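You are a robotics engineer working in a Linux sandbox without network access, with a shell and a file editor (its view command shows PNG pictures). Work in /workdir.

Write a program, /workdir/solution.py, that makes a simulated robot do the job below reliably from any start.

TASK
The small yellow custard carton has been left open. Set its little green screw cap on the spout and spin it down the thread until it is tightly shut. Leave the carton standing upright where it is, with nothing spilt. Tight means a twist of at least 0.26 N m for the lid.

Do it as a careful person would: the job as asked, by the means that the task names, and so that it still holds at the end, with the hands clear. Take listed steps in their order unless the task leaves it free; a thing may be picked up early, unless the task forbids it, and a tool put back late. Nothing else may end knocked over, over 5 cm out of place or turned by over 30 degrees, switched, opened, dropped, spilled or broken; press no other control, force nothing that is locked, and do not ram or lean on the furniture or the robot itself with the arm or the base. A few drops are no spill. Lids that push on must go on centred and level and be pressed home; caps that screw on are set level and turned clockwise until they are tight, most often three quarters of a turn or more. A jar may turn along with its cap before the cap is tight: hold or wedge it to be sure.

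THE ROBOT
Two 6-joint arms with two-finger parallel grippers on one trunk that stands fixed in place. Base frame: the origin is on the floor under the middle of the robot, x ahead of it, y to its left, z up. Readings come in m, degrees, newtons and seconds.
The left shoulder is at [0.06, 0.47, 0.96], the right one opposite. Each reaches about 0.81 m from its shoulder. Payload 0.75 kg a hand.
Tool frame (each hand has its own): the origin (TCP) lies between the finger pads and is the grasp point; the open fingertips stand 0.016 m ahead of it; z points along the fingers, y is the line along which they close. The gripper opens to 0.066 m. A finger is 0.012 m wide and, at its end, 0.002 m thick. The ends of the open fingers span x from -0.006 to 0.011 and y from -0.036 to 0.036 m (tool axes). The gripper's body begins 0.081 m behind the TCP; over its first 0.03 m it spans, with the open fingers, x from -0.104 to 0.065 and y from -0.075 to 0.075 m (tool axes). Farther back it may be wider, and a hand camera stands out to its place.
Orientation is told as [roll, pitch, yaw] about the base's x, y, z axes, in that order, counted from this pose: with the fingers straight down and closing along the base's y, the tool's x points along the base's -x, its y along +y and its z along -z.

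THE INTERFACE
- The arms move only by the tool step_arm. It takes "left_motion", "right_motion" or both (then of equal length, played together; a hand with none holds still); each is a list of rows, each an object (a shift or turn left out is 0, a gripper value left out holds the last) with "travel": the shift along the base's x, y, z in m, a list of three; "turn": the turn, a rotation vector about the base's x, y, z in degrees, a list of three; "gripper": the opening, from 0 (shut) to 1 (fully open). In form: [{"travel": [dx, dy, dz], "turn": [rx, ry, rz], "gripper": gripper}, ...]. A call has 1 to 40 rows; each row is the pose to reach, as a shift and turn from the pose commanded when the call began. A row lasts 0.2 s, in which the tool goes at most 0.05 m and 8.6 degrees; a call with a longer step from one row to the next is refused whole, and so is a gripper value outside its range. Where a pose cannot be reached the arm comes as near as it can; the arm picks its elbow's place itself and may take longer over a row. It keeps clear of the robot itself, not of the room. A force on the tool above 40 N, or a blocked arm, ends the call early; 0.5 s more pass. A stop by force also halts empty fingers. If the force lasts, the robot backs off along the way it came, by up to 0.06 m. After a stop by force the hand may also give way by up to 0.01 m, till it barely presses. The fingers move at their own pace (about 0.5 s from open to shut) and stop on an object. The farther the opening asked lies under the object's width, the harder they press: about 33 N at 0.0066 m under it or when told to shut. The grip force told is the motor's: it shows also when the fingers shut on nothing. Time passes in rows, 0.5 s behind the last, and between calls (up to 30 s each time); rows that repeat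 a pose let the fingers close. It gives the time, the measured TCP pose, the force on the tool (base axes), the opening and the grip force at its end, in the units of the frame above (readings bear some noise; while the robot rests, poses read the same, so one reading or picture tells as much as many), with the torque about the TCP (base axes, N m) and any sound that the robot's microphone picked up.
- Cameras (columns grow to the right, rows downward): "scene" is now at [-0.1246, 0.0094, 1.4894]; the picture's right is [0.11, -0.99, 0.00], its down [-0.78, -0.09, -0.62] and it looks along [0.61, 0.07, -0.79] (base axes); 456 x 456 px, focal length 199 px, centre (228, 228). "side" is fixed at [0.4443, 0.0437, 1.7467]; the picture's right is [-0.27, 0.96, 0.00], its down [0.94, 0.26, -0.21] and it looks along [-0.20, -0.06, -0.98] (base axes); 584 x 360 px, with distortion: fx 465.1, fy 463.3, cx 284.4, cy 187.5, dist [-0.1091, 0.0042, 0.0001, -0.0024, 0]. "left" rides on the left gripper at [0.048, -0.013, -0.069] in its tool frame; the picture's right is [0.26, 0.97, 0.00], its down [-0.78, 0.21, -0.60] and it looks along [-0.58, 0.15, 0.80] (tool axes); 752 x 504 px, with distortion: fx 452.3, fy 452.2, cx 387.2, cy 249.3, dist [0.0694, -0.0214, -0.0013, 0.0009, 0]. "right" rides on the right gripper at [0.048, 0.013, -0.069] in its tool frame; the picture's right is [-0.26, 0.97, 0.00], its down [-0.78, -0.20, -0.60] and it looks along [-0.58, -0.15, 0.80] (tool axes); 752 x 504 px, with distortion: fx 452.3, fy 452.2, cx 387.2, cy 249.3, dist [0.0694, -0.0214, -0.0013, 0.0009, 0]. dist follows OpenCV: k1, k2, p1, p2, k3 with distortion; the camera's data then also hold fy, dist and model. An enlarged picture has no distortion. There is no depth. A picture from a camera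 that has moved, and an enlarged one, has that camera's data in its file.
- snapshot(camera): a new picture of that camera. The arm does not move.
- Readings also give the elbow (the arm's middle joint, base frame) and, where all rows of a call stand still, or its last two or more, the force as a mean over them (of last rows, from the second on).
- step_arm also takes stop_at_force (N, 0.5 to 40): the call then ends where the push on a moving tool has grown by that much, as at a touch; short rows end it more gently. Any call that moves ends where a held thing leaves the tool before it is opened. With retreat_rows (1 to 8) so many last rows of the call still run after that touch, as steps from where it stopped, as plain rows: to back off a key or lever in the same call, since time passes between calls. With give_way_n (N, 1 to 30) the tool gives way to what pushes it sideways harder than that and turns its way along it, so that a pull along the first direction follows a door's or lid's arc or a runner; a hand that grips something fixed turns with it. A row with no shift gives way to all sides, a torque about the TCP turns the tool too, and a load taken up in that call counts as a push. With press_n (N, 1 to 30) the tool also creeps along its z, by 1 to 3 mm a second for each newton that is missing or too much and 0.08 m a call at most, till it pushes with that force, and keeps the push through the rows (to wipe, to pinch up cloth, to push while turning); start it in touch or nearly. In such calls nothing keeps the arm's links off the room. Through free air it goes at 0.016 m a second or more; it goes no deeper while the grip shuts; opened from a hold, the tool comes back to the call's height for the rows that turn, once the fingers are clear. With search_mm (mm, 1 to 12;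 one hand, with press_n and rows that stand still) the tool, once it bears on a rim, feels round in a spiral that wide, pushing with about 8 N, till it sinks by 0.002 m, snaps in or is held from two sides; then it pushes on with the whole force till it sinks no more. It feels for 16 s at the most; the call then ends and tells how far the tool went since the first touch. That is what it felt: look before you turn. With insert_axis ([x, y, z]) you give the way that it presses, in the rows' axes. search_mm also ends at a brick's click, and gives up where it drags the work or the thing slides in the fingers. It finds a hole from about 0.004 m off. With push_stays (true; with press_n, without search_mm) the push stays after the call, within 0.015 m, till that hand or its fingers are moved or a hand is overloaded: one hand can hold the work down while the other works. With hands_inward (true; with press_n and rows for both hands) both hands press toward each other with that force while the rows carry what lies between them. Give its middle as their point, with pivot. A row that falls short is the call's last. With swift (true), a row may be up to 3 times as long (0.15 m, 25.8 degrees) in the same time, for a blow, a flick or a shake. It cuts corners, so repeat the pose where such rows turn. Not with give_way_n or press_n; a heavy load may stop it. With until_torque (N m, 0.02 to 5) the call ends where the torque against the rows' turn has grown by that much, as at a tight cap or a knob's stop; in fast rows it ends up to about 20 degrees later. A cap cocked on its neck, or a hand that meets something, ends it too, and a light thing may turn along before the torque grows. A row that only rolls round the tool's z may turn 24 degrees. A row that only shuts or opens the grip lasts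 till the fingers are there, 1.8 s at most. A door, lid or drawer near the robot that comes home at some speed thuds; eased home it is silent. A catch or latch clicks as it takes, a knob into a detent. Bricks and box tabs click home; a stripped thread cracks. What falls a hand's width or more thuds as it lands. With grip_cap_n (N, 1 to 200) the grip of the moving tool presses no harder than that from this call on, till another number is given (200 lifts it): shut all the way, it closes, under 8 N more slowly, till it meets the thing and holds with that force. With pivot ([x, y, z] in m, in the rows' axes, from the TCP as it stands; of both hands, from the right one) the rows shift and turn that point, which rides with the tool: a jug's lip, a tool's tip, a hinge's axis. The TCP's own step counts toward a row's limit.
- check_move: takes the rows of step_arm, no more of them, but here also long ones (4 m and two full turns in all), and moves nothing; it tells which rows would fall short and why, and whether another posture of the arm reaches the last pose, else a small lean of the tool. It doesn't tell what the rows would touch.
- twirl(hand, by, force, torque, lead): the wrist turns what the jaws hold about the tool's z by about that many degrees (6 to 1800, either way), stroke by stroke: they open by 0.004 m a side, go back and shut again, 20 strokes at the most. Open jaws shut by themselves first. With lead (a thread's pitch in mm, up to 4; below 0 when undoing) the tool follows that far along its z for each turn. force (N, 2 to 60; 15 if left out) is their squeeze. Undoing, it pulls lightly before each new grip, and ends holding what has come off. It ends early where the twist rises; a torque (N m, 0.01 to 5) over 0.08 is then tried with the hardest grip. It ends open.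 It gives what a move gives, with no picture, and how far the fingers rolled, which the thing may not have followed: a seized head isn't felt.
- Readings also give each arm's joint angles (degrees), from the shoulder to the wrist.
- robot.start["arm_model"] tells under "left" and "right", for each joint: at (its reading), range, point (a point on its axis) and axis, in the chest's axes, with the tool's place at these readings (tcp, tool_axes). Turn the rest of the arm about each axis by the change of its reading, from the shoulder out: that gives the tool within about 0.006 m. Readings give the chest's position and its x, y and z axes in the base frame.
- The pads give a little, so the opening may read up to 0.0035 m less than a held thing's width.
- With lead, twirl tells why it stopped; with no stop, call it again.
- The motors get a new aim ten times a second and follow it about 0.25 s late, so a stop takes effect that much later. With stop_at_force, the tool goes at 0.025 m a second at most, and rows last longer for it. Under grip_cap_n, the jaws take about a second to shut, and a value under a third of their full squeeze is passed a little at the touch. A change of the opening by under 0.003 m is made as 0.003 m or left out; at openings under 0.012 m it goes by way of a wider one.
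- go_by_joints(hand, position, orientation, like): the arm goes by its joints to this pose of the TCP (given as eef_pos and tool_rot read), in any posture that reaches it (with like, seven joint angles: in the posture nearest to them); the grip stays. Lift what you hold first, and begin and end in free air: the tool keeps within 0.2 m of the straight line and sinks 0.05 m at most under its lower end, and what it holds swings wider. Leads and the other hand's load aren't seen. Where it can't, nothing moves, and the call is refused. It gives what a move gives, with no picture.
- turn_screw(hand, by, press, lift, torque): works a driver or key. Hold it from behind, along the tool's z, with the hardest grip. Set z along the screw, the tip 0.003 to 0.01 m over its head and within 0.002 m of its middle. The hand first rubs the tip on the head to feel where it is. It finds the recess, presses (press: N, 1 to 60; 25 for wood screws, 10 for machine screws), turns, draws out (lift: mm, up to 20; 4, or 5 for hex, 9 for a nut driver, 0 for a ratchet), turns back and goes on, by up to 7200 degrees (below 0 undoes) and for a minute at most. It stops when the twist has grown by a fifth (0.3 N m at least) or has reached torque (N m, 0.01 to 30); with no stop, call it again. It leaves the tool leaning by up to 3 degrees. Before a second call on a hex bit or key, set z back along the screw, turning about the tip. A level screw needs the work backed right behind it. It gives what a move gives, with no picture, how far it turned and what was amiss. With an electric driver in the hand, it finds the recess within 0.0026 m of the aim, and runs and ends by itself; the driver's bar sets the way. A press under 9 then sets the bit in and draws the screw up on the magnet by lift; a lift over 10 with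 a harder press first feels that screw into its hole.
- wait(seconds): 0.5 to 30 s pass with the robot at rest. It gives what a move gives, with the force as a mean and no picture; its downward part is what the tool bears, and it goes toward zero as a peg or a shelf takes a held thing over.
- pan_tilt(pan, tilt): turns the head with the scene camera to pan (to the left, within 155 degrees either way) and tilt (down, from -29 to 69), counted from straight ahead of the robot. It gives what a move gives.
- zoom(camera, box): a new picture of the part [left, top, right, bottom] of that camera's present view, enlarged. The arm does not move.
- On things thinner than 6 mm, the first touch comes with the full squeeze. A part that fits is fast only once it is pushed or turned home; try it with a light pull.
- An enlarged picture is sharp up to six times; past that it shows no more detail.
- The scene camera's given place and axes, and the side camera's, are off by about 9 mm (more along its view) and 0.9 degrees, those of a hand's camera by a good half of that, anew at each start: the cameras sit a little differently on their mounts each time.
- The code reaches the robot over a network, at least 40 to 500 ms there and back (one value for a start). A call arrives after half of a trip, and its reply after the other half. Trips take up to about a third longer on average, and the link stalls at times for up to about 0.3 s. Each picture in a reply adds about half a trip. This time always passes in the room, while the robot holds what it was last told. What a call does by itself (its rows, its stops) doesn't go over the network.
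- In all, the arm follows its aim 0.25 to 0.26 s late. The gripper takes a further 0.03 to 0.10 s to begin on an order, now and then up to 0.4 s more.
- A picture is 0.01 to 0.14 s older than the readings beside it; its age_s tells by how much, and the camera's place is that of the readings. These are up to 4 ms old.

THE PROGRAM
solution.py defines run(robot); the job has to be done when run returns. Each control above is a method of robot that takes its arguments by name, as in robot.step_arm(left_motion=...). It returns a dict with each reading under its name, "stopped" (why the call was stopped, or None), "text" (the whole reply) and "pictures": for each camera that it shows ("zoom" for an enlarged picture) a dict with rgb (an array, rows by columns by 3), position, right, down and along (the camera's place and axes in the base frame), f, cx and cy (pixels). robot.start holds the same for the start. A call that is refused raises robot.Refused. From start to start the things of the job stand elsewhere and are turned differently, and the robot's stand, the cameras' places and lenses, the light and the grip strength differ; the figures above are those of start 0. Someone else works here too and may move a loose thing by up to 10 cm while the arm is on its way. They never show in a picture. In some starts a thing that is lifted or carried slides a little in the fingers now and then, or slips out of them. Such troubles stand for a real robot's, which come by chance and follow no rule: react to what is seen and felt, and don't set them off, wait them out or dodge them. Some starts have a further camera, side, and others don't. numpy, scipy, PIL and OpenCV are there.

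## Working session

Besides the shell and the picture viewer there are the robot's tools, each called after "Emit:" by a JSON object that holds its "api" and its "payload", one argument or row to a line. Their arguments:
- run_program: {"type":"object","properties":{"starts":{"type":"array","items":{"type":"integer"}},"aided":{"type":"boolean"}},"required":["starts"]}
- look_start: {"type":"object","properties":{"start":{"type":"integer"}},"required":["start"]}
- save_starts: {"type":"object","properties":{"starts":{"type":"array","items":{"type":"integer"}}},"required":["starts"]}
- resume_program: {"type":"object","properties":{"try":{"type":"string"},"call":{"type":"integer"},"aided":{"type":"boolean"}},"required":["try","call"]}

Start 0 reads:
clock: 0.0
left_eef_pos: [0.2649, 0.119, 1.1297]
left_tool_rot: [0.5, 0.3, -0.1]
left_wrist_force: [0.2, -0.8, 0.6]
left_wrist_torque: [0.04, -0.03, -0.01]
left_finger_gap: 0.0659
left_gripper_force: 0.0
left_joint angles: [59.7, 12.3, 0.0, 60.4, 0.0, 107.8, 59.6]
left_elbow: [0.1219, 0.3651, 1.2399]
right_eef_pos: [0.2764, -0.089, 1.1285]
right_tool_rot: [-0.6, 0.4, 0.0]
right_wrist_force: [0.4, -0.2, -0.3]
right_wrist_torque: [0.01, -0.02, 0.0]
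right_finger_gap: 0.0659
right_gripper_force: 0.1
right_joint angles: [60.4, 20.5, 0.0, 48.3, 0.0, 111.9, 60.3]
right_elbow: [0.14, -0.33, 1.2201]
chest position: [-0.0001, 0.0, 0.9599]
chest axes: [[1.0, 0.0, 0.0], [0.0, 1.0, 0.0], [0.0, 0.0, 1.0]]
head pan, tilt: [6.5, 52.0]
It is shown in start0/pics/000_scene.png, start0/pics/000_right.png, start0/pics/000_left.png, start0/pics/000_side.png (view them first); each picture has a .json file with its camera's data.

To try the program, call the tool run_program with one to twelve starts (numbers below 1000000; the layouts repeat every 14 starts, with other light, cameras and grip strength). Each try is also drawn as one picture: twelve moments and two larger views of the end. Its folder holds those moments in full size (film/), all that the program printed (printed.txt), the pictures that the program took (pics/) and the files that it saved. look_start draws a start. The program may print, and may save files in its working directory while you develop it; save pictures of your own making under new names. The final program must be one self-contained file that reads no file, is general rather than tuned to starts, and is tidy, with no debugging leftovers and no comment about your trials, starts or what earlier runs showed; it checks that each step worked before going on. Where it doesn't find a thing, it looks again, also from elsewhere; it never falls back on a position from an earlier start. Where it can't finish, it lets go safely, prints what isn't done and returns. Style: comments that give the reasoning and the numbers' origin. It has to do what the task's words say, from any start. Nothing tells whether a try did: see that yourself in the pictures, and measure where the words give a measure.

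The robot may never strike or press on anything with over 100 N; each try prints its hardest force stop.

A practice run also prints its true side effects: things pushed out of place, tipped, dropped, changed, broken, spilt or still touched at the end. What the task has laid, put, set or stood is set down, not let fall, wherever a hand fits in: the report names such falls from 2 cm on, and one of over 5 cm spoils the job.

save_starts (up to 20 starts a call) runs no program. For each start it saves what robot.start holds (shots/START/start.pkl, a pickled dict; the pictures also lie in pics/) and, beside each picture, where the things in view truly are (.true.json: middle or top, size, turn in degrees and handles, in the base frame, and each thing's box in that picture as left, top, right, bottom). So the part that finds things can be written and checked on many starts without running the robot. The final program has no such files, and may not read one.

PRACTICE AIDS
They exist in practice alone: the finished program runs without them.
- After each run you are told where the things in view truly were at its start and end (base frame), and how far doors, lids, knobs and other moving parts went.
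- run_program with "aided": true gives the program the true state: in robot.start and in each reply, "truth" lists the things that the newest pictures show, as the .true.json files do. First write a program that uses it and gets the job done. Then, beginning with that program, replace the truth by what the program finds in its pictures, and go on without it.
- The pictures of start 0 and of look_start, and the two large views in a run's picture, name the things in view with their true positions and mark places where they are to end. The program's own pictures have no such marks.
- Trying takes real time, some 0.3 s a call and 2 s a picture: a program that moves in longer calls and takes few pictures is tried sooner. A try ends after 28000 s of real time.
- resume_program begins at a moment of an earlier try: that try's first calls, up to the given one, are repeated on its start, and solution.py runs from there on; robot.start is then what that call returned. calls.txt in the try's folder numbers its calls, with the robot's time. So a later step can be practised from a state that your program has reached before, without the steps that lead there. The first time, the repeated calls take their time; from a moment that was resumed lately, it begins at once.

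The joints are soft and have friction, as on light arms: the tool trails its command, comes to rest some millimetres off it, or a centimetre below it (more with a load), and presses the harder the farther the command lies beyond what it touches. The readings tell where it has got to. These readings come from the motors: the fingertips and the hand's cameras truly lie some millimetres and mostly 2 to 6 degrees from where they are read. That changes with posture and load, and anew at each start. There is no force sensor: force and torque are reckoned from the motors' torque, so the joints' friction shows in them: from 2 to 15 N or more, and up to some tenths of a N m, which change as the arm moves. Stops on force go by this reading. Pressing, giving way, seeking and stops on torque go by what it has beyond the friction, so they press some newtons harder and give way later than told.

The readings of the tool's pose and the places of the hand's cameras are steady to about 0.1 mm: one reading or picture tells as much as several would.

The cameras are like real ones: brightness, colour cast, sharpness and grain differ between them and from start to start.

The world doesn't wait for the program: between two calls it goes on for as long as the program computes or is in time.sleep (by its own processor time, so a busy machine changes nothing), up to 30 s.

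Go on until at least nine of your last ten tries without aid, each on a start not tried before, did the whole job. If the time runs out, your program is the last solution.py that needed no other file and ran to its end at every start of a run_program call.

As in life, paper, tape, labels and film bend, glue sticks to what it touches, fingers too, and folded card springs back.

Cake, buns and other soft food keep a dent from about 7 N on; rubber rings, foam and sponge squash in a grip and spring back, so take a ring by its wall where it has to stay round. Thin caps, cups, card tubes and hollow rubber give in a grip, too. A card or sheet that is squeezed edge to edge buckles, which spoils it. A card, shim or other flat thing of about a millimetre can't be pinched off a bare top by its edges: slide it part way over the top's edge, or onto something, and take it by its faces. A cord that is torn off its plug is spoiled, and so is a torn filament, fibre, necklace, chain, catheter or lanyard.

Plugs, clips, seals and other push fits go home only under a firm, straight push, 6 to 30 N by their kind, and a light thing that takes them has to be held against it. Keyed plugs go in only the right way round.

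```bash
cd /workdir; ls -laR . | head -50; cat start0/pics/*.json; nproc; python3 -V
```

```text
.:
total 16
drwxr-xr-x  4 agent agent 4096 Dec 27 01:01 .
drwxr-xr-x 22 root  root  4096 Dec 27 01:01 ..
drwxr-xr-x  2 agent agent 4096 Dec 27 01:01 pics
drwxr-xr-x  3 agent agent 4096 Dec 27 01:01 start0

./pics:
total 8
drwxr-xr-x 2 agent agent 4096 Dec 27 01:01 .
drwxr-xr-x 4 agent agent 4096 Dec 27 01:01 ..

./start0:
total 12
drwxr-xr-x 3 agent agent 4096 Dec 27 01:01 .
drwxr-xr-x 4 agent agent 4096 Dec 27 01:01 ..
drwxr-xr-x 2 agent agent 4096 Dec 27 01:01 pics

./start0/pics:
total 1676
drwxr-xr-x 2 agent agent   4096 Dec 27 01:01 .
drwxr-xr-x 3 agent agent   4096 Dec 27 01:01 ..
-rw-r--r-- 1 agent agent    276 Jan  1  1970 000_left.json
-rw-r--r-- 1 agent agent 514476 Jan  1  1970 000_left.png
-rw-r--r-- 1 agent agent    279 Jan  1  1970 000_right.json
-rw-r--r-- 1 agent agent 538534 Jan  1  1970 000_right.png
-rw-r--r-- 1 agent agent    198 Jan  1  1970 000_scene.json
-rw-r--r-- 1 agent agent 292020 Jan  1  1970 000_scene.png
-rw-r--r-- 1 agent agent    275 Jan  1  1970 000_side.json
-rw-r--r-- 1 agent agent 336959 Jan  1  1970 000_side.png
{"position": [0.2176, 0.1053, 1.1987], "right": [-0.2553, 0.9668, 0.0078], "down": [0.7784, 0.2007, 0.5947], "along": [0.5734, 0.158, -0.8039], "f": 452.3, "cx": 387.2, "cy": 249.3, "fy": 452.2, "dist": [0.0694, -0.0214, -0.0013, 0.0009, 0], "model": "radial", "age_s": 0.037}{"position": [0.2286, -0.0755, 1.1981], "right": [0.2546, 0.9669, -0.0134], "down": [0.7794, -0.197, 0.5948], "along": [0.5725, -0.1619, -0.8038], "f": 452.3, "cx": 387.2, "cy": 249.3, "fy": 452.2, "dist": [0.0694, -0.0214, -0.0013, 0.0009, 0], "model": "radial", "age_s": 0.035}{"position": [-0.1246, 0.0094, 1.4894], "right": [0.1132, -0.9936, 0.0], "down": [-0.7829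, -0.0892, -0.6157], "along": [0.6117, 0.0697, -0.788], "f": 199.0, "cx": 228.0, "cy": 228.0, "age_s": 0.041}{"position": [0.4443, 0.0437, 1.7467], "right": [-0.265, 0.9642, 0.0], "down": [0.9422, 0.259, -0.2125], "along": [-0.2049, -0.0563, -0.9772], "f": 465.1, "cx": 284.4, "cy": 187.5, "fy": 463.3, "dist": [-0.1091, 0.0042, 0.0001, -0.0024, 0], "model": "radial", "age_s": 0.043}2
Python 3.13.15
```

View /workdir/start0/pics/000_scene.png

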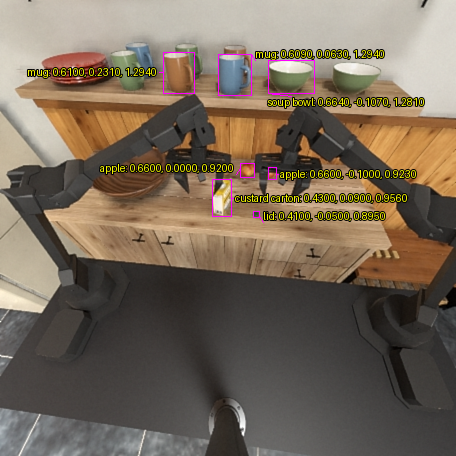

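View /workdir/start0/pics/000_right.png

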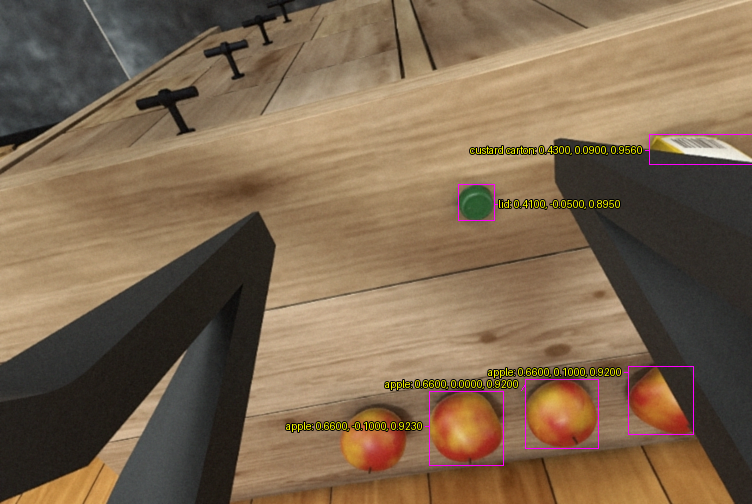

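View /workdir/start0/pics/000_left.png

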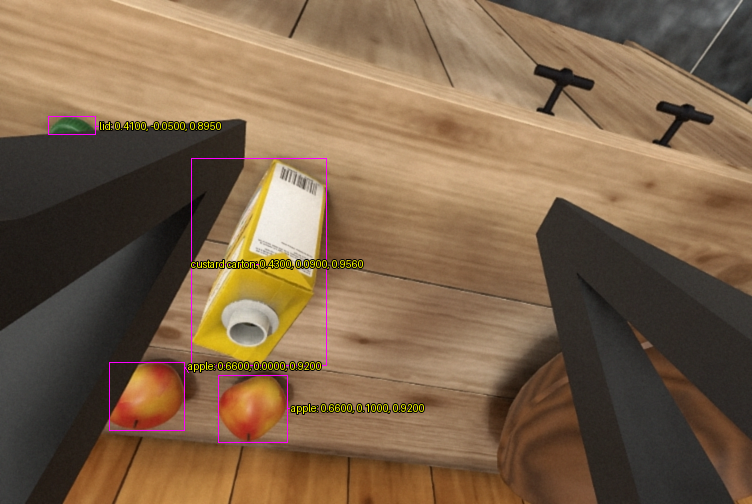

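View /workdir/start0/pics/000_side.png

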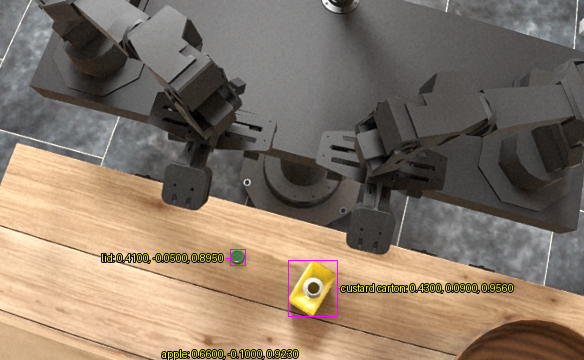

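Emit:
{"api": "save_starts", "payload": {
  "starts": [0,1,2,3,4,5,6,7,8,9,10,11,12,13,14,15,16,17,18,19]
}}

```text
shots/0: start.pkl, pics/000_scene.true.json, pics/000_right.true.json, pics/000_left.true.json, pics/000_side.true.json
shots/1: start.pkl, pics/000_scene.true.json, pics/000_right.true.json, pics/000_left.true.json, pics/000_side.true.json
shots/2: start.pkl, pics/000_scene.true.json, pics/000_right.true.json, pics/000_left.true.json, pics/000_side.true.json
shots/3: start.pkl, pics/000_scene.true.json, pics/000_right.true.json, pics/000_left.true.json, pics/000_side.true.json
shots/4: start.pkl, pics/000_scene.true.json, pics/000_right.true.json, pics/000_left.true.json, pics/000_side.true.json
shots/5: start.pkl, pics/000_scene.true.json, pics/000_right.true.json, pics/000_left.true.json, pics/000_side.true.json
shots/6: start.pkl, pics/000_scene.true.json, pics/000_right.true.json, pics/000_left.true.json, pics/000_side.true.json
shots/7: start.pkl, pics/000_scene.true.json, pics/000_right.true.json, pics/000_left.true.json, pics/000_side.true.json
shots/8: start.pkl, pics/000_scene.true.json, pics/000_right.true.json, pics/000_left.true.json, pics/000_side.true.json
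shots/9: start.pkl, pics/000_scene.true.json, pics/000_right.true.json, pics/000_left.true.json, pics/000_side.true.json
shots/10: start.pkl, pics/000_scene.true.json, pics/000_right.true.json, pics/000_left.true.json, pics/000_side.true.json
shots/11: start.pkl, pics/000_scene.true.json, pics/000_right.true.json, pics/000_left.true.json, pics/000_side.true.json
shots/12: start.pkl, pics/000_scene.true.json, pics/000_right.true.json, pics/000_left.true.json, pics/000_side.true.json
shots/13: start.pkl, pics/000_scene.true.json, pics/000_right.true.json, pics/000_left.true.json, pics/000_side.true.json
shots/14: start.pkl, pics/000_scene.true.json, pics/000_right.true.json, pics/000_left.true.json, pics/000_side.true.json
shots/15: start.pkl, pics/000_scene.true.json, pics/000_right.true.json, pics/000_left.true.json, pics/000_side.true.json
shots/16: start.pkl, pics/000_scene.true.json, pics/000_right.true.json, pics/000_left.true.json, pics/000_side.true.json
shots/17: start.pkl, pics/000_scene.true.json, pics/000_right.true.json, pics/000_left.true.json, pics/000_side.true.json
shots/18: start.pkl, pics/000_scene.true.json, pics/000_right.true.json, pics/000_left.true.json, pics/000_side.true.json
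shots/19: start.pkl, pics/000_scene.true.json, pics/000_right.true.json, pics/000_left.true.json, pics/000_side.true.json
```

```bash
cd /workdir; cat shots/0/pics/000_left.true.json; echo; cat shots/0/pics/000_scene.true.json; echo; python3 -c "
import pickle
s=pickle.load(open('shots/0/start.pkl','rb'))
for k,v in s.items():
    if k=='pictures':
        for c,p in v.items(): print(c,{a:(b.shape if a=='rgb' else b) for a,b in p.items()})
    else: print(k,':',v)
"
```

```text
{"time_s": 0.0, "things": [{"name": "custard carton", "centre": [0.43, 0.09, 0.956], "size": [0.075, 0.047, 0.133], "yaw": -17.0, "tilt": 0, "foot_top_z": [0.89, 1.023], "box": [191, 158, 326, 365]}, {"name": "lid", "centre": [0.41, -0.05, 0.895], "size": [0.027, 0.027, 0.011], "yaw": 90.0, "tilt": 0, "foot_top_z": [0.89, 0.901], "box": [48, 116, 95, 134]}, {"name": "mug", "centre": [0.609, 0.063, 1.294], "size": [0.113, 0.074, 0.088], "yaw": -122.0, "tilt": 0, "foot_top_z": [1.25, 1.338], "handles": [[0.583, 0.021, 1.295]]}, {"name": "mug", "centre": [0.61, 0.231, 1.294], "size": [0.113, 0.074, 0.088], "yaw": -129.0, "tilt": 0, "foot_top_z": [1.25, 1.338], "handles": [[0.58, 0.193, 1.295]]}, {"name": "soup bowl", "centre": [0.664, -0.107, 1.281], "size": [0.14, 0.133, 0.061], "yaw": -89.0, "tilt": 0, "foot_top_z": [1.25, 1.311]}, {"name": "apple", "centre": [0.66, -0.1, 0.923], "size": [0.076, 0.076, 0.066], "yaw": -170.0, "tilt": 0, "foot_top_z": [0.89, 0.956]}, {"name": "apple", "centre": [0.66, 0.1, 0.92], "size": [0.069, 0.069, 0.06], "yaw": 90.0, "tilt": 0, "foot_top_z": [0.89, 0.95], "box": [218, 375, 287, 442]}, {"name": "apple", "centre": [0.66, 0.0, 0.92], "size": [0.068, 0.068, 0.059], "yaw": 140.0, "tilt": 0, "foot_top_z": [0.89, 0.949], "box": [109, 362, 184, 430]}]}
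{"time_s": 0.0, "things": [{"name": "custard carton", "centre": [0.43, 0.09, 0.956], "size": [0.075, 0.047, 0.133], "yaw": -17.0, "tilt": 0, "foot_top_z": [0.89, 1.023], "box": [212, 179, 231, 216]}, {"name": "lid", "centre": [0.41, -0.05, 0.895], "size": [0.027, 0.027, 0.011], "yaw": 90.0, "tilt": 0, "foot_top_z": [0.89, 0.901], "box": [253, 211, 259, 217]}, {"name": "mug", "centre": [0.609, 0.063, 1.294], "size": [0.113, 0.074, 0.088], "yaw": -122.0, "tilt": 0, "foot_top_z": [1.25, 1.338], "handles": [[0.583, 0.021, 1.295]], "box": [218, 54, 251, 95]}, {"name": "mug", "centre": [0.61, 0.231, 1.294], "size": [0.113, 0.074, 0.088], "yaw": -129.0, "tilt": 0, "foot_top_z": [1.25, 1.338], "handles": [[0.58, 0.193, 1.295]], "box": [163, 52, 194, 93]}, {"name": "soup bowl", "centre": [0.664, -0.107, 1.281], "size": [0.14, 0.133, 0.061], "yaw": -89.0, "tilt": 0, "foot_top_z": [1.25, 1.311], "box": [268, 60, 314, 93]}, {"name": "apple", "centre": [0.66, -0.1, 0.923], "size": [0.076, 0.076, 0.066], "yaw": -170.0, "tilt": 0, "foot_top_z": [0.89, 0.956], "box": [268, 167, 276, 179]}, {"name": "apple", "centre": [0.66, 0.1, 0.92], "size": [0.069, 0.069, 0.06], "yaw": 90.0, "tilt": 0, "foot_top_z": [0.89, 0.95]}, {"name": "apple", "centre": [0.66, 0.0, 0.92], "size": [0.068, 0.068, 0.059], "yaw": 140.0, "tilt": 0, "foot_top_z": [0.89, 0.949], "box": [240, 163, 254, 177]}]}
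stopped : None
text : clock: 0.0
left_eef_pos: [0.2649, 0.119, 1.1297]
left_tool_rot: [0.5, 0.3, -0.1]
left_wrist_force: [0.2, -0.8, 0.6]
left_wrist_torque: [0.04, -0.03, -0.01]
left_finger_gap: 0.0659
left_gripper_force: 0.0
left_joint angles: [59.7, 12.3, 0.0, 60.4, 0.0, 107.8, 59.6]
left_elbow: [0.1219, 0.3651, 1.2399]
right_eef_pos: [0.2764, -0.089, 1.1285]
right_tool_rot: [-0.6, 0.4, 0.0]
right_wrist_force: [0.4, -0.2, -0.3]
right_wrist_torque: [0.01, -0.02, 0.0]
right_finger_gap: 0.0659
right_gripper_force: 0.1
right_joint angles: [60.4, 20.5, 0.0, 48.3, 0.0, 111.9, 60.3]
right_elbow: [0.14, -0.33, 1.2201]
chest position: [-0.0001, 0.0, 0.9599]
chest axes: [[1.0, 0.0, 0.0], [0.0, 1.0, 0.0], [0.0, 0.0, 1.0]]
head pan, tilt: [6.5, 52.0]
clock : 0.0
left_eef_pos : [0.2649, 0.119, 1.1297]
left_tool_rot : [0.5, 0.3, -0.1]
left_wrist_force : [0.2, -0.8, 0.6]
left_wrist_torque : [0.04, -0.03, -0.01]
left_finger_gap : 0.0659
left_gripper_force : 0.0
left_joint angles : [59.7, 12.3, 0.0, 60.4, 0.0, 107.8, 59.6]
left_elbow : [0.1219, 0.3651, 1.2399]
right_eef_pos : [0.2764, -0.089, 1.1285]
right_tool_rot : [-0.6, 0.4, 0.0]
right_wrist_force : [0.4, -0.2, -0.3]
right_wrist_torque : [0.01, -0.02, 0.0]
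right_finger_gap : 0.0659
right_gripper_force : 0.1
right_joint angles : [60.4, 20.5, 0.0, 48.3, 0.0, 111.9, 60.3]
right_elbow : [0.14, -0.33, 1.2201]
chest position : [-0.0001, 0.0, 0.9599]
chest axes : [[1.0, 0.0, 0.0], [0.0, 1.0, 0.0], [0.0, 0.0, 1.0]]
head pan, tilt : [6.5, 52.0]
scene {'position': array([-0.1246,  0.0094,  1.4894]), 'right': array([ 0.1132, -0.9936,  0.    ]), 'down': array([-0.7829, -0.0892, -0.6157]), 'along': array([ 0.6117,  0.0697, -0.788 ]), 'f': 199.0, 'cx': 228.0, 'cy': 228.0, 'age_s': 0.041, 'rgb': (456, 456, 3)}
right {'position': array([ 0.2286, -0.0755,  1.1981]), 'right': array([ 0.2546,  0.9669, -0.0134]), 'down': array([ 0.7794, -0.197 ,  0.5948]), 'along': array([ 0.5725, -0.1619, -0.8038]), 'f': 452.3, 'cx': 387.2, 'cy': 249.3, 'fy': 452.2, 'dist': array([ 0.0694, -0.0214, -0.0013,  0.0009,  0.    ]), 'model': 'radial', 'age_s': 0.035, 'rgb': (504, 752, 3)}
left {'position': array([0.2176, 0.1053, 1.1987]), 'right': array([-0.2553,  0.9668,  0.0078]), 'down': array([0.7784, 0.2007, 0.5947]), 'along': array([ 0.5734,  0.158 , -0.8039]), 'f': 452.3, 'cx': 387.2, 'cy': 249.3, 'fy': 452.2, 'dist': array([ 0.0694, -0.0214, -0.0013,  0.0009,  0.    ]), 'model': 'radial', 'age_s': 0.037, 'rgb': (504, 752, 3)}
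side {'position': array([0.4443, 0.0437, 1.7467]), 'right': array([-0.265 ,  0.9642,  0.    ]), 'down': array([ 0.9422,  0.259 , -0.2125]), 'along': array([-0.2049, -0.0563, -0.9772]), 'f': 465.1, 'cx': 284.4, 'cy': 187.5, 'fy': 463.3, 'dist': array([-1.091e-01,  4.200e-03,  1.000e-04, -2.400e-03,  0.000e+00]), 'model': 'radial', 'age_s': 0.043, 'rgb': (360, 584, 3)}
arm_model : {'left': {'at': [59.72, 12.29, 0.0, 60.43, 0.04, 107.85, 59.61], 'range': [[-175.0, 175.0], [-104.0, 70.0], [0.0, 0.0], [2.0, 178.0], [-175.0, 175.0], [-105.0, 126.0], [-175.0, 175.0]], 'point': [[0.06, 0.47, -0.048], [0.06, 0.47, 0.0], [0.06, 0.47, 0.0], [0.1215, 0.3646, 0.2804], [0.2178, 0.1997, 0.3398], [0.266, 0.1172, 0.3695], [0.2654, 0.1181, 0.2648]], 'axis': [[0.0, 0.0, -1.0], [0.8636, 0.5042, 0.0], [0.0, 0.0, 0.0], [0.8636, 0.5042, 0.0], [-0.4815, 0.8246, -0.2969], [0.8637, 0.504, -0.0007], [0.0056, -0.0083, 1.0]], 'slides': [False, False, False, False, False, False, False], 'tcp': [0.2649, 0.1189, 0.1698], 'tool_axes': [[-1.0, 0.0014, 0.0049], [0.0014, 1.0, 0.0083], [-0.0048, 0.0083, -1.0]]}, 'right': {'at': [60.39, 20.53, 0.0, 48.3, 0.04, 111.91, 60.34], 'range': [[-175.0, 175.0], [-104.0, 70.0], [0.0, 0.0], [2.0, 178.0], [-175.0, 175.0], [-105.0, 126.0], [-175.0, 175.0]], 'point': [[0.06, -0.47, -0.0481], [0.06, -0.47, 0.0], [0.06, -0.47, 0.0], [0.1395, -0.3301, 0.2601], [0.2317, -0.1679, 0.3323], [0.2777, -0.0868, 0.3684], [0.277, -0.088, 0.2637]], 'axis': [[0.0, 0.0, 1.0], [-0.8694, 0.4941, 0.0], [0.0, 0.0, 0.0], [-0.8694, 0.4941, 0.0], [0.4607, 0.8108, 0.3611], [-0.8696, 0.4938, 0.0007], [-0.007, -0.0109, -0.9999]], 'slides': [False, False, False, False, False, False, False], 'tcp': [0.2764, -0.089, 0.1687], 'tool_axes': [[-1.0, -0.0004, 0.0062], [-0.0005, 0.9999, -0.0109], [-0.0062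, -0.0109, -0.9999]]}}
```

```bash
cd /workdir; python3 -c "
import pickle,json,glob
for i in range(20):
    s=pickle.load(open(f'shots/{i}/start.pkl','rb'))
    things={}
    for f in glob.glob(f'shots/{i}/pics/*.true.json'):
        t=json.load(open(f))
        if isinstance(t,dict): t=t.get('things',t)
        for x in t: things[(x['name'],str(x.get('middle')))]=x
    print(i,list(s['pictures']),s['left_eef_pos'],s['right_eef_pos'],s['chest position'],s['head pan, tilt'])
    for k,x in things.items():
        if k[0] in('lid','custard carton'): print('    ',{a:b for a,b in x.items() if a!='box'})
    print('     others',[(k[0],k[1]) for k in things if k[0] not in('lid','custard carton')])
"
```

```text
0 ['scene', 'right', 'left', 'side'] [0.2649, 0.119, 1.1297] [0.2764, -0.089, 1.1285] [-0.0001, 0.0, 0.9599] [6.5, 52.0]
     {'name': 'custard carton', 'centre': [0.43, 0.09, 0.956], 'size': [0.075, 0.047, 0.133], 'yaw': -17.0, 'tilt': 0, 'foot_top_z': [0.89, 1.023]}
     {'name': 'lid', 'centre': [0.41, -0.05, 0.895], 'size': [0.027, 0.027, 0.011], 'yaw': 90.0, 'tilt': 0, 'foot_top_z': [0.89, 0.901]}
     others [('mug', 'None'), ('soup bowl', 'None'), ('apple', 'None')]
1 ['scene', 'right', 'left', 'side'] [0.2804, 0.076, 1.1288] [0.2591, -0.1303, 1.1292] [0.0001, -0.0, 0.9602] [-8.7, 38.8]
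     {'name': 'custard carton', 'centre': [0.527, -0.032, 0.956], 'size': [0.075, 0.047, 0.133], 'yaw': 173.0, 'tilt': 0, 'foot_top_z': [0.89, 1.023]}
     {'name': 'lid', 'centre': [0.46, -0.05, 0.895], 'size': [0.027, 0.027, 0.011], 'yaw': 90.0, 'tilt': 0, 'foot_top_z': [0.89, 0.901]}
     others [('mug', 'None')]
2 ['scene', 'right', 'left', 'side'] [0.2345, 0.6739, 1.1225] [0.2835, -0.0605, 1.1283] [-0.0, -0.0, 0.9599] [14.7, 44.5]
     {'name': 'custard carton', 'centre': [0.439, 0.1, 0.956], 'size': [0.075, 0.047, 0.133], 'yaw': 89.0, 'tilt': 0, 'foot_top_z': [0.89, 1.023]}
     {'name': 'lid', 'centre': [0.41, -0.05, 0.895], 'size': [0.027, 0.027, 0.011], 'yaw': 90.0, 'tilt': 0, 'foot_top_z': [0.89, 0.901]}
     others [('mug', 'None'), ('soup bowl', 'None'), ('fruit bowl', 'None'), ('apple', 'None')]
3 ['scene', 'right', 'left', 'side'] [0.2994, 0.1902, 1.1296] [0.2819, -0.0698, 1.1282] [-0.0002, 0.0, 0.96] [-3.1, 48.6]
     {'name': 'custard carton', 'centre': [0.453, 0.124, 0.956], 'size': [0.075, 0.047, 0.133], 'yaw': -63.0, 'tilt': 0, 'foot_top_z': [0.89, 1.023]}
     {'name': 'lid', 'centre': [0.41, -0.1, 0.895], 'size': [0.027, 0.027, 0.011], 'yaw': 90.0, 'tilt': 0, 'foot_top_z': [0.89, 0.901]}
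     others [('mug', 'None'), ('fruit bowl', 'None'), ('soup bowl', 'None'), ('apple', 'None')]
4 ['scene', 'right', 'left', 'side'] [0.2569, 0.1346, 1.1297] [0.2694, -0.1074, 1.1295] [-0.0, 0.0, 0.96] [-10.3, 48.1]
     {'name': 'custard carton', 'centre': [0.473, 0.087, 0.956], 'size': [0.075, 0.047, 0.133], 'yaw': -82.0, 'tilt': 0, 'foot_top_z': [0.89, 1.023]}
     {'name': 'lid', 'centre': [0.41, -0.05, 0.895], 'size': [0.027, 0.027, 0.011], 'yaw': 90.0, 'tilt': 0, 'foot_top_z': [0.89, 0.901]}
     others [('mug', 'None'), ('soup bowl', 'None'), ('apple', 'None')]
5 ['scene', 'right', 'left', 'side'] [0.2938, 0.1987, 1.1507] [0.3006, -0.4703, 1.1578] [-0.0001, 0.0, 0.9601] [10.9, 49.8]
     {'name': 'custard carton', 'centre': [0.437, 0.167, 0.956], 'size': [0.075, 0.047, 0.133], 'yaw': 127.0, 'tilt': 0, 'foot_top_z': [0.89, 1.023]}
     {'name': 'lid', 'centre': [0.41, -0.1, 0.895], 'size': [0.027, 0.027, 0.011], 'yaw': 90.0, 'tilt': 0, 'foot_top_z': [0.89, 0.901]}
     others [('mug', 'None'), ('soup bowl', 'None'), ('fruit bowl', 'None')]
6 ['scene', 'right', 'left', 'side'] [0.2446, 0.6651, 1.1225] [0.282, -0.0686, 1.1285] [-0.0, -0.0, 0.9599] [-3.5, 32.8]
     {'name': 'custard carton', 'centre': [0.485, 0.07, 0.956], 'size': [0.075, 0.047, 0.133], 'yaw': -48.0, 'tilt': 0, 'foot_top_z': [0.89, 1.023]}
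     {'name': 'lid', 'centre': [0.41, -0.05, 0.895], 'size': [0.027, 0.027, 0.011], 'yaw': 90.0, 'tilt': 0, 'foot_top_z': [0.89, 0.901]}
     others [('mug', 'None'), ('fruit bowl', 'None'), ('soup bowl', 'None'), ('apple', 'None')]
7 ['scene', 'right', 'left', 'side'] [0.3514, 0.3091, 1.1296] [0.3004, -0.4696, 1.1583] [0.0001, -0.0001, 0.9601] [-3.6, 44.5]
     {'name': 'custard carton', 'centre': [0.393, 0.188, 0.956], 'size': [0.075, 0.047, 0.133], 'yaw': -1.0, 'tilt': 0, 'foot_top_z': [0.89, 1.023]}
     {'name': 'lid', 'centre': [0.41, 0.0, 0.895], 'size': [0.027, 0.027, 0.011], 'yaw': 90.0, 'tilt': 0, 'foot_top_z': [0.89, 0.901]}
     others [('mug', 'None'), ('fruit bowl', 'None'), ('apple', 'None'), ('soup bowl', 'None')]
8 ['scene', 'right', 'left', 'side'] [0.2935, 0.1988, 1.1293] [0.2814, -0.0717, 1.1283] [-0.0001, 0.0001, 0.96] [17.9, 44.2]
     {'name': 'custard carton', 'centre': [0.426, 0.192, 0.956], 'size': [0.075, 0.047, 0.133], 'yaw': -173.0, 'tilt': 0, 'foot_top_z': [0.89, 1.023]}
     {'name': 'lid', 'centre': [0.41, -0.1, 0.895], 'size': [0.027, 0.027, 0.011], 'yaw': 90.0, 'tilt': 0, 'foot_top_z': [0.89, 0.901]}
     others [('mug', 'None'), ('fruit bowl', 'None'), ('soup bowl', 'None'), ('apple', 'None')]
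9 ['scene', 'right', 'left', 'side'] [0.3255, 0.2632, 1.1299] [0.2804, -0.0755, 1.1283] [-0.0, 0.0002, 0.9601] [15.2, 50.1]
     {'name': 'custard carton', 'centre': [0.544, 0.113, 0.956], 'size': [0.075, 0.047, 0.133], 'yaw': -82.0, 'tilt': 0, 'foot_top_z': [0.89, 1.023]}
     {'name': 'lid', 'centre': [0.41, 0.05, 0.895], 'size': [0.027, 0.027, 0.011], 'yaw': 90.0, 'tilt': 0, 'foot_top_z': [0.89, 0.901]}
     others [('mug', 'None'), ('apple', 'None'), ('soup bowl', 'None')]
10 ['scene', 'right', 'left', 'side'] [0.3115, 0.1689, 1.13] [0.2858, -0.0485, 1.1288] [0.0, -0.0, 0.96] [18.6, 45.9]
     {'name': 'custard carton', 'centre': [0.448, 0.122, 0.956], 'size': [0.075, 0.047, 0.133], 'yaw': 57.0, 'tilt': 0, 'foot_top_z': [0.89, 1.023]}
     {'name': 'lid', 'centre': [0.46, 0.0, 0.895], 'size': [0.027, 0.027, 0.011], 'yaw': 90.0, 'tilt': 0, 'foot_top_z': [0.89, 0.901]}
     others [('mug', 'None')]
11 ['scene', 'right', 'left', 'side'] [0.3079, 0.2838, 1.1805] [0.2846, -0.0589, 1.1285] [0.0003, -0.0001, 0.9599] [5.7, 48.1]
     {'name': 'custard carton', 'centre': [0.408, 0.185, 0.956], 'size': [0.075, 0.047, 0.133], 'yaw': -4.0, 'tilt': 0, 'foot_top_z': [0.89, 1.023]}
     {'name': 'lid', 'centre': [0.41, 0.0, 0.895], 'size': [0.027, 0.027, 0.011], 'yaw': 90.0, 'tilt': 0, 'foot_top_z': [0.89, 0.901]}
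     others [('mug', 'None'), ('soup bowl', 'None'), ('apple', 'None'), ('fruit bowl', 'None')]
12 ['scene', 'right', 'left', 'side'] [0.3066, 0.1784, 1.1296] [0.2711, -0.1034, 1.1283] [-0.0, 0.0001, 0.96] [1.1, 38.3]
     {'name': 'custard carton', 'centre': [0.405, 0.054, 0.956], 'size': [0.075, 0.047, 0.133], 'yaw': -16.0, 'tilt': 0, 'foot_top_z': [0.89, 1.023]}
     {'name': 'lid', 'centre': [0.41, -0.05, 0.895], 'size': [0.027, 0.027, 0.011], 'yaw': 90.0, 'tilt': 0, 'foot_top_z': [0.89, 0.901]}
     others [('mug', 'None'), ('apple', 'None'), ('soup bowl', 'None')]
13 ['scene', 'right', 'left', 'side'] [0.2268, 0.6803, 1.123] [0.2795, -0.0772, 1.1283] [0.0001, -0.0, 0.96] [7.1, 47.6]
     {'name': 'custard carton', 'centre': [0.528, 0.161, 0.956], 'size': [0.075, 0.047, 0.133], 'yaw': 40.0, 'tilt': 0, 'foot_top_z': [0.89, 1.023]}
     {'name': 'lid', 'centre': [0.41, -0.1, 0.895], 'size': [0.027, 0.027, 0.011], 'yaw': 90.0, 'tilt': 0, 'foot_top_z': [0.89, 0.901]}
     others [('mug', 'None'), ('soup bowl', 'None'), ('apple', 'None'), ('fruit bowl', 'None')]
14 ['scene', 'right', 'left', 'side'] [0.2586, 0.1313, 1.1301] [0.2678, -0.1112, 1.1294] [0.0, 0.0, 0.9598] [9.1, 43.5]
     {'name': 'custard carton', 'centre': [0.43, 0.09, 0.956], 'size': [0.075, 0.047, 0.133], 'yaw': -17.0, 'tilt': 0, 'foot_top_z': [0.89, 1.023]}
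     {'name': 'lid', 'centre': [0.41, -0.05, 0.895], 'size': [0.027, 0.027, 0.011], 'yaw': 90.0, 'tilt': 0, 'foot_top_z': [0.89, 0.901]}
     others [('mug', 'None'), ('soup bowl', 'None'), ('apple', 'None')]
15 ['scene', 'right', 'left', 'side'] [0.2692, 0.1091, 1.1292] [0.2974, -0.1927, 1.1299] [0.0, 0.0001, 0.96] [9.5, 46.6]
     {'name': 'custard carton', 'centre': [0.527, -0.032, 0.956], 'size': [0.075, 0.047, 0.133], 'yaw': 173.0, 'tilt': 0, 'foot_top_z': [0.89, 1.023]}
     {'name': 'lid', 'centre': [0.46, -0.05, 0.895], 'size': [0.027, 0.027, 0.011], 'yaw': 90.0, 'tilt': 0, 'foot_top_z': [0.89, 0.901]}
     others [('mug', 'None')]
16 ['scene', 'right', 'left', 'side'] [0.2935, 0.199, 1.1295] [0.2718, -0.1012, 1.1289] [-0.0, 0.0, 0.9597] [1.3, 56.6]
     {'name': 'custard carton', 'centre': [0.439, 0.1, 0.956], 'size': [0.075, 0.047, 0.133], 'yaw': 89.0, 'tilt': 0, 'foot_top_z': [0.89, 1.023]}
     {'name': 'lid', 'centre': [0.41, -0.05, 0.895], 'size': [0.027, 0.027, 0.011], 'yaw': 90.0, 'tilt': 0, 'foot_top_z': [0.89, 0.901]}
     others [('mug', 'None'), ('soup bowl', 'None'), ('apple', 'None')]
17 ['scene', 'right', 'left', 'side'] [0.3093, 0.1739, 1.1296] [0.2705, -0.1045, 1.129] [0.0, 0.0002, 0.9599] [10.2, 36.0]
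     {'name': 'custard carton', 'centre': [0.453, 0.124, 0.956], 'size': [0.075, 0.047, 0.133], 'yaw': -63.0, 'tilt': 0, 'foot_top_z': [0.89, 1.023]}
     {'name': 'lid', 'centre': [0.41, -0.1, 0.895], 'size': [0.027, 0.027, 0.011], 'yaw': 90.0, 'tilt': 0, 'foot_top_z': [0.89, 0.901]}
     others [('mug', 'None'), ('fruit bowl', 'None'), ('soup bowl', 'None'), ('apple', 'None')]
18 ['scene', 'right', 'left', 'side'] [0.239, 0.6699, 1.1196] [0.2671, -0.1129, 1.1298] [-0.0001, -0.0001, 0.9599] [-8.7, 47.0]
     {'name': 'custard carton', 'centre': [0.473, 0.087, 0.956], 'size': [0.075, 0.047, 0.133], 'yaw': -82.0, 'tilt': 0, 'foot_top_z': [0.89, 1.023]}
     {'name': 'lid', 'centre': [0.41, -0.05, 0.895], 'size': [0.027, 0.027, 0.011], 'yaw': 90.0, 'tilt': 0, 'foot_top_z': [0.89, 0.901]}
     others [('fruit bowl', 'None'), ('mug', 'None'), ('soup bowl', 'None'), ('apple', 'None')]
19 ['scene', 'right', 'left', 'side'] [0.3248, 0.264, 1.1297] [0.3005, -0.4702, 1.1578] [0.0, -0.0, 0.96] [11.6, 45.1]
     {'name': 'custard carton', 'centre': [0.437, 0.167, 0.956], 'size': [0.075, 0.047, 0.133], 'yaw': 127.0, 'tilt': 0, 'foot_top_z': [0.89, 1.023]}
     {'name': 'lid', 'centre': [0.41, -0.1, 0.895], 'size': [0.027, 0.027, 0.011], 'yaw': 90.0, 'tilt': 0, 'foot_top_z': [0.89, 0.901]}
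     others [('mug', 'None'), ('fruit bowl', 'None'), ('soup bowl', 'None'), ('apple', 'None')]
```

```bash
cd /workdir; mkdir -p v; cat > sheet.py <<'E'
import sys,cv2,numpy as np
def sheet(files,out,cols,w):
    ims=[]
    for f in files:
        im=cv2.imread(f) if isinstance(f,str) else f
        h=int(im.shape[0]*w/im.shape[1]); im=cv2.resize(im,(w,h),interpolation=cv2.INTER_AREA if w<im.shape[1] else cv2.INTER_CUBIC)
        if isinstance(f,str): cv2.putText(im,'/'.join(f.split('/')[-3:]).replace('pics/','').replace('.png','')[-26:],(3,14),0,0.45,(0,255,255),1)
        ims.append(im)
    H=max(i.shape[0] for i in ims)
    ims=[np.pad(i,((0,H-i.shape[0]),(0,0),(0,0))) for i in ims]
    while len(ims)%cols: ims.append(ims[0]*0)
    cv2.imwrite(out,np.vstack([np.hstack(ims[i:i+cols]) for i in range(0,len(ims),cols)]))
if __name__=='__main__':
    sheet(sys.argv[4:],sys.argv[1],int(sys.argv[2]),int(sys.argv[3]))
E
python3 sheet.py v/scene.png 4 400 $(for i in 1 2 3 4 5 6 7 8 9 10 11 12 ; do echo shots/$i/pics/000_scene.png; done)
python3 sheet.py v/left.png 4 400 $(for i in 1 2 3 4 5 6 7 8 9 10 11 12 13 14 15 16; do echo shots/$i/pics/000_left.png; done)
python3 -c "
import pickle
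for i in range(20):
    s=pickle.load(open(f'shots/{i}/start.pkl','rb'))
    for c in ('left','right','scene','side'):
        p=s['pictures'][c]; print(i,c,p['rgb'].shape,p['f'],p['cx'],p['cy'],p.get('dist'),p['position']) if i<6 else 0
"
```

```text
0 left (504, 752, 3) 452.3 387.2 249.3 [ 0.0694 -0.0214 -0.0013  0.0009  0.    ] [0.2176 0.1053 1.1987]
0 right (504, 752, 3) 452.3 387.2 249.3 [ 0.0694 -0.0214 -0.0013  0.0009  0.    ] [ 0.2286 -0.0755  1.1981]
0 scene (456, 456, 3) 199.0 228.0 228.0 None [-0.1246  0.0094  1.4894]
0 side (360, 584, 3) 465.1 284.4 187.5 [-1.091e-01  4.200e-03  1.000e-04 -2.400e-03  0.000e+00] [0.4443 0.0437 1.7467]
1 left (504, 752, 3) 452.3 387.2 249.3 [ 0.0694 -0.0214 -0.0013  0.0009  0.    ] [0.2328 0.0625 1.1977]
1 right (504, 752, 3) 452.3 387.2 249.3 [ 0.0694 -0.0214 -0.0013  0.0009  0.    ] [ 0.211  -0.1166  1.1988]
1 scene (456, 456, 3) 171.1 228.0 228.0 None [-0.1123 -0.0146  1.5101]
1 side (360, 584, 3) 465.1 284.4 187.5 [-1.091e-01  4.200e-03  1.000e-04 -2.400e-03  0.000e+00] [ 0.3733 -0.8995  1.6034]
2 left (504, 752, 3) 452.3 387.2 249.3 [ 0.0694 -0.0214 -0.0013  0.0009  0.    ] [0.1876 0.6628 1.1921]
2 right (504, 752, 3) 452.3 387.2 249.3 [ 0.0694 -0.0214 -0.0013  0.0009  0.    ] [ 0.2368 -0.0468  1.1982]
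2 scene (456, 456, 3) 232.6 228.0 228.0 None [-0.1192  0.0232  1.5007]
2 side (360, 584, 3) 460.9 284.4 187.5 [-1.091e-01  4.200e-03  1.000e-04 -2.400e-03  0.000e+00] [0.4609 0.1568 1.9399]
3 left (504, 752, 3) 452.3 387.2 249.3 [ 0.0694 -0.0214 -0.0013  0.0009  0.    ] [0.2523 0.1771 1.1985]
3 right (504, 752, 3) 452.3 387.2 249.3 [ 0.0694 -0.0214 -0.0013  0.0009  0.    ] [ 0.2342 -0.0569  1.1976]
3 scene (456, 456, 3) 207.3 228.0 228.0 None [-0.1204 -0.0046  1.4944]
3 side (360, 584, 3) 465.1 284.4 187.5 [-1.091e-01  4.200e-03  1.000e-04 -2.400e-03  0.000e+00] [0.4269 0.0373 1.7779]
4 left (504, 752, 3) 452.3 387.2 249.3 [ 0.0694 -0.0214 -0.0013  0.0009  0.    ] [0.2096 0.1216 1.199 ]
4 right (504, 752, 3) 452.3 387.2 249.3 [ 0.0694 -0.0214 -0.0013  0.0009  0.    ] [ 0.2227 -0.0939  1.199 ]
4 scene (456, 456, 3) 194.5 228.0 228.0 None [-0.1211 -0.0156  1.4952]
4 side (360, 584, 3) 465.1 284.4 187.5 [-1.091e-01  4.200e-03  1.000e-04 -2.400e-03  0.000e+00] [0.3976 0.1359 1.7621]
5 left (504, 752, 3) 452.3 387.2 249.3 [ 0.0694 -0.0214 -0.0013  0.0009  0.    ] [0.2465 0.185  1.2197]
5 right (504, 752, 3) 452.3 387.2 249.3 [ 0.0694 -0.0214 -0.0013  0.0009  0.    ] [ 0.2542 -0.4571  1.2256]
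5 scene (456, 456, 3) 196.0 228.0 228.0 None [-0.1231  0.0162  1.4926]
5 side (360, 584, 3) 465.1 284.4 187.5 [-1.091e-01  4.200e-03  1.000e-04 -2.400e-03  0.000e+00] [0.4474 0.0526 1.882 ]
```

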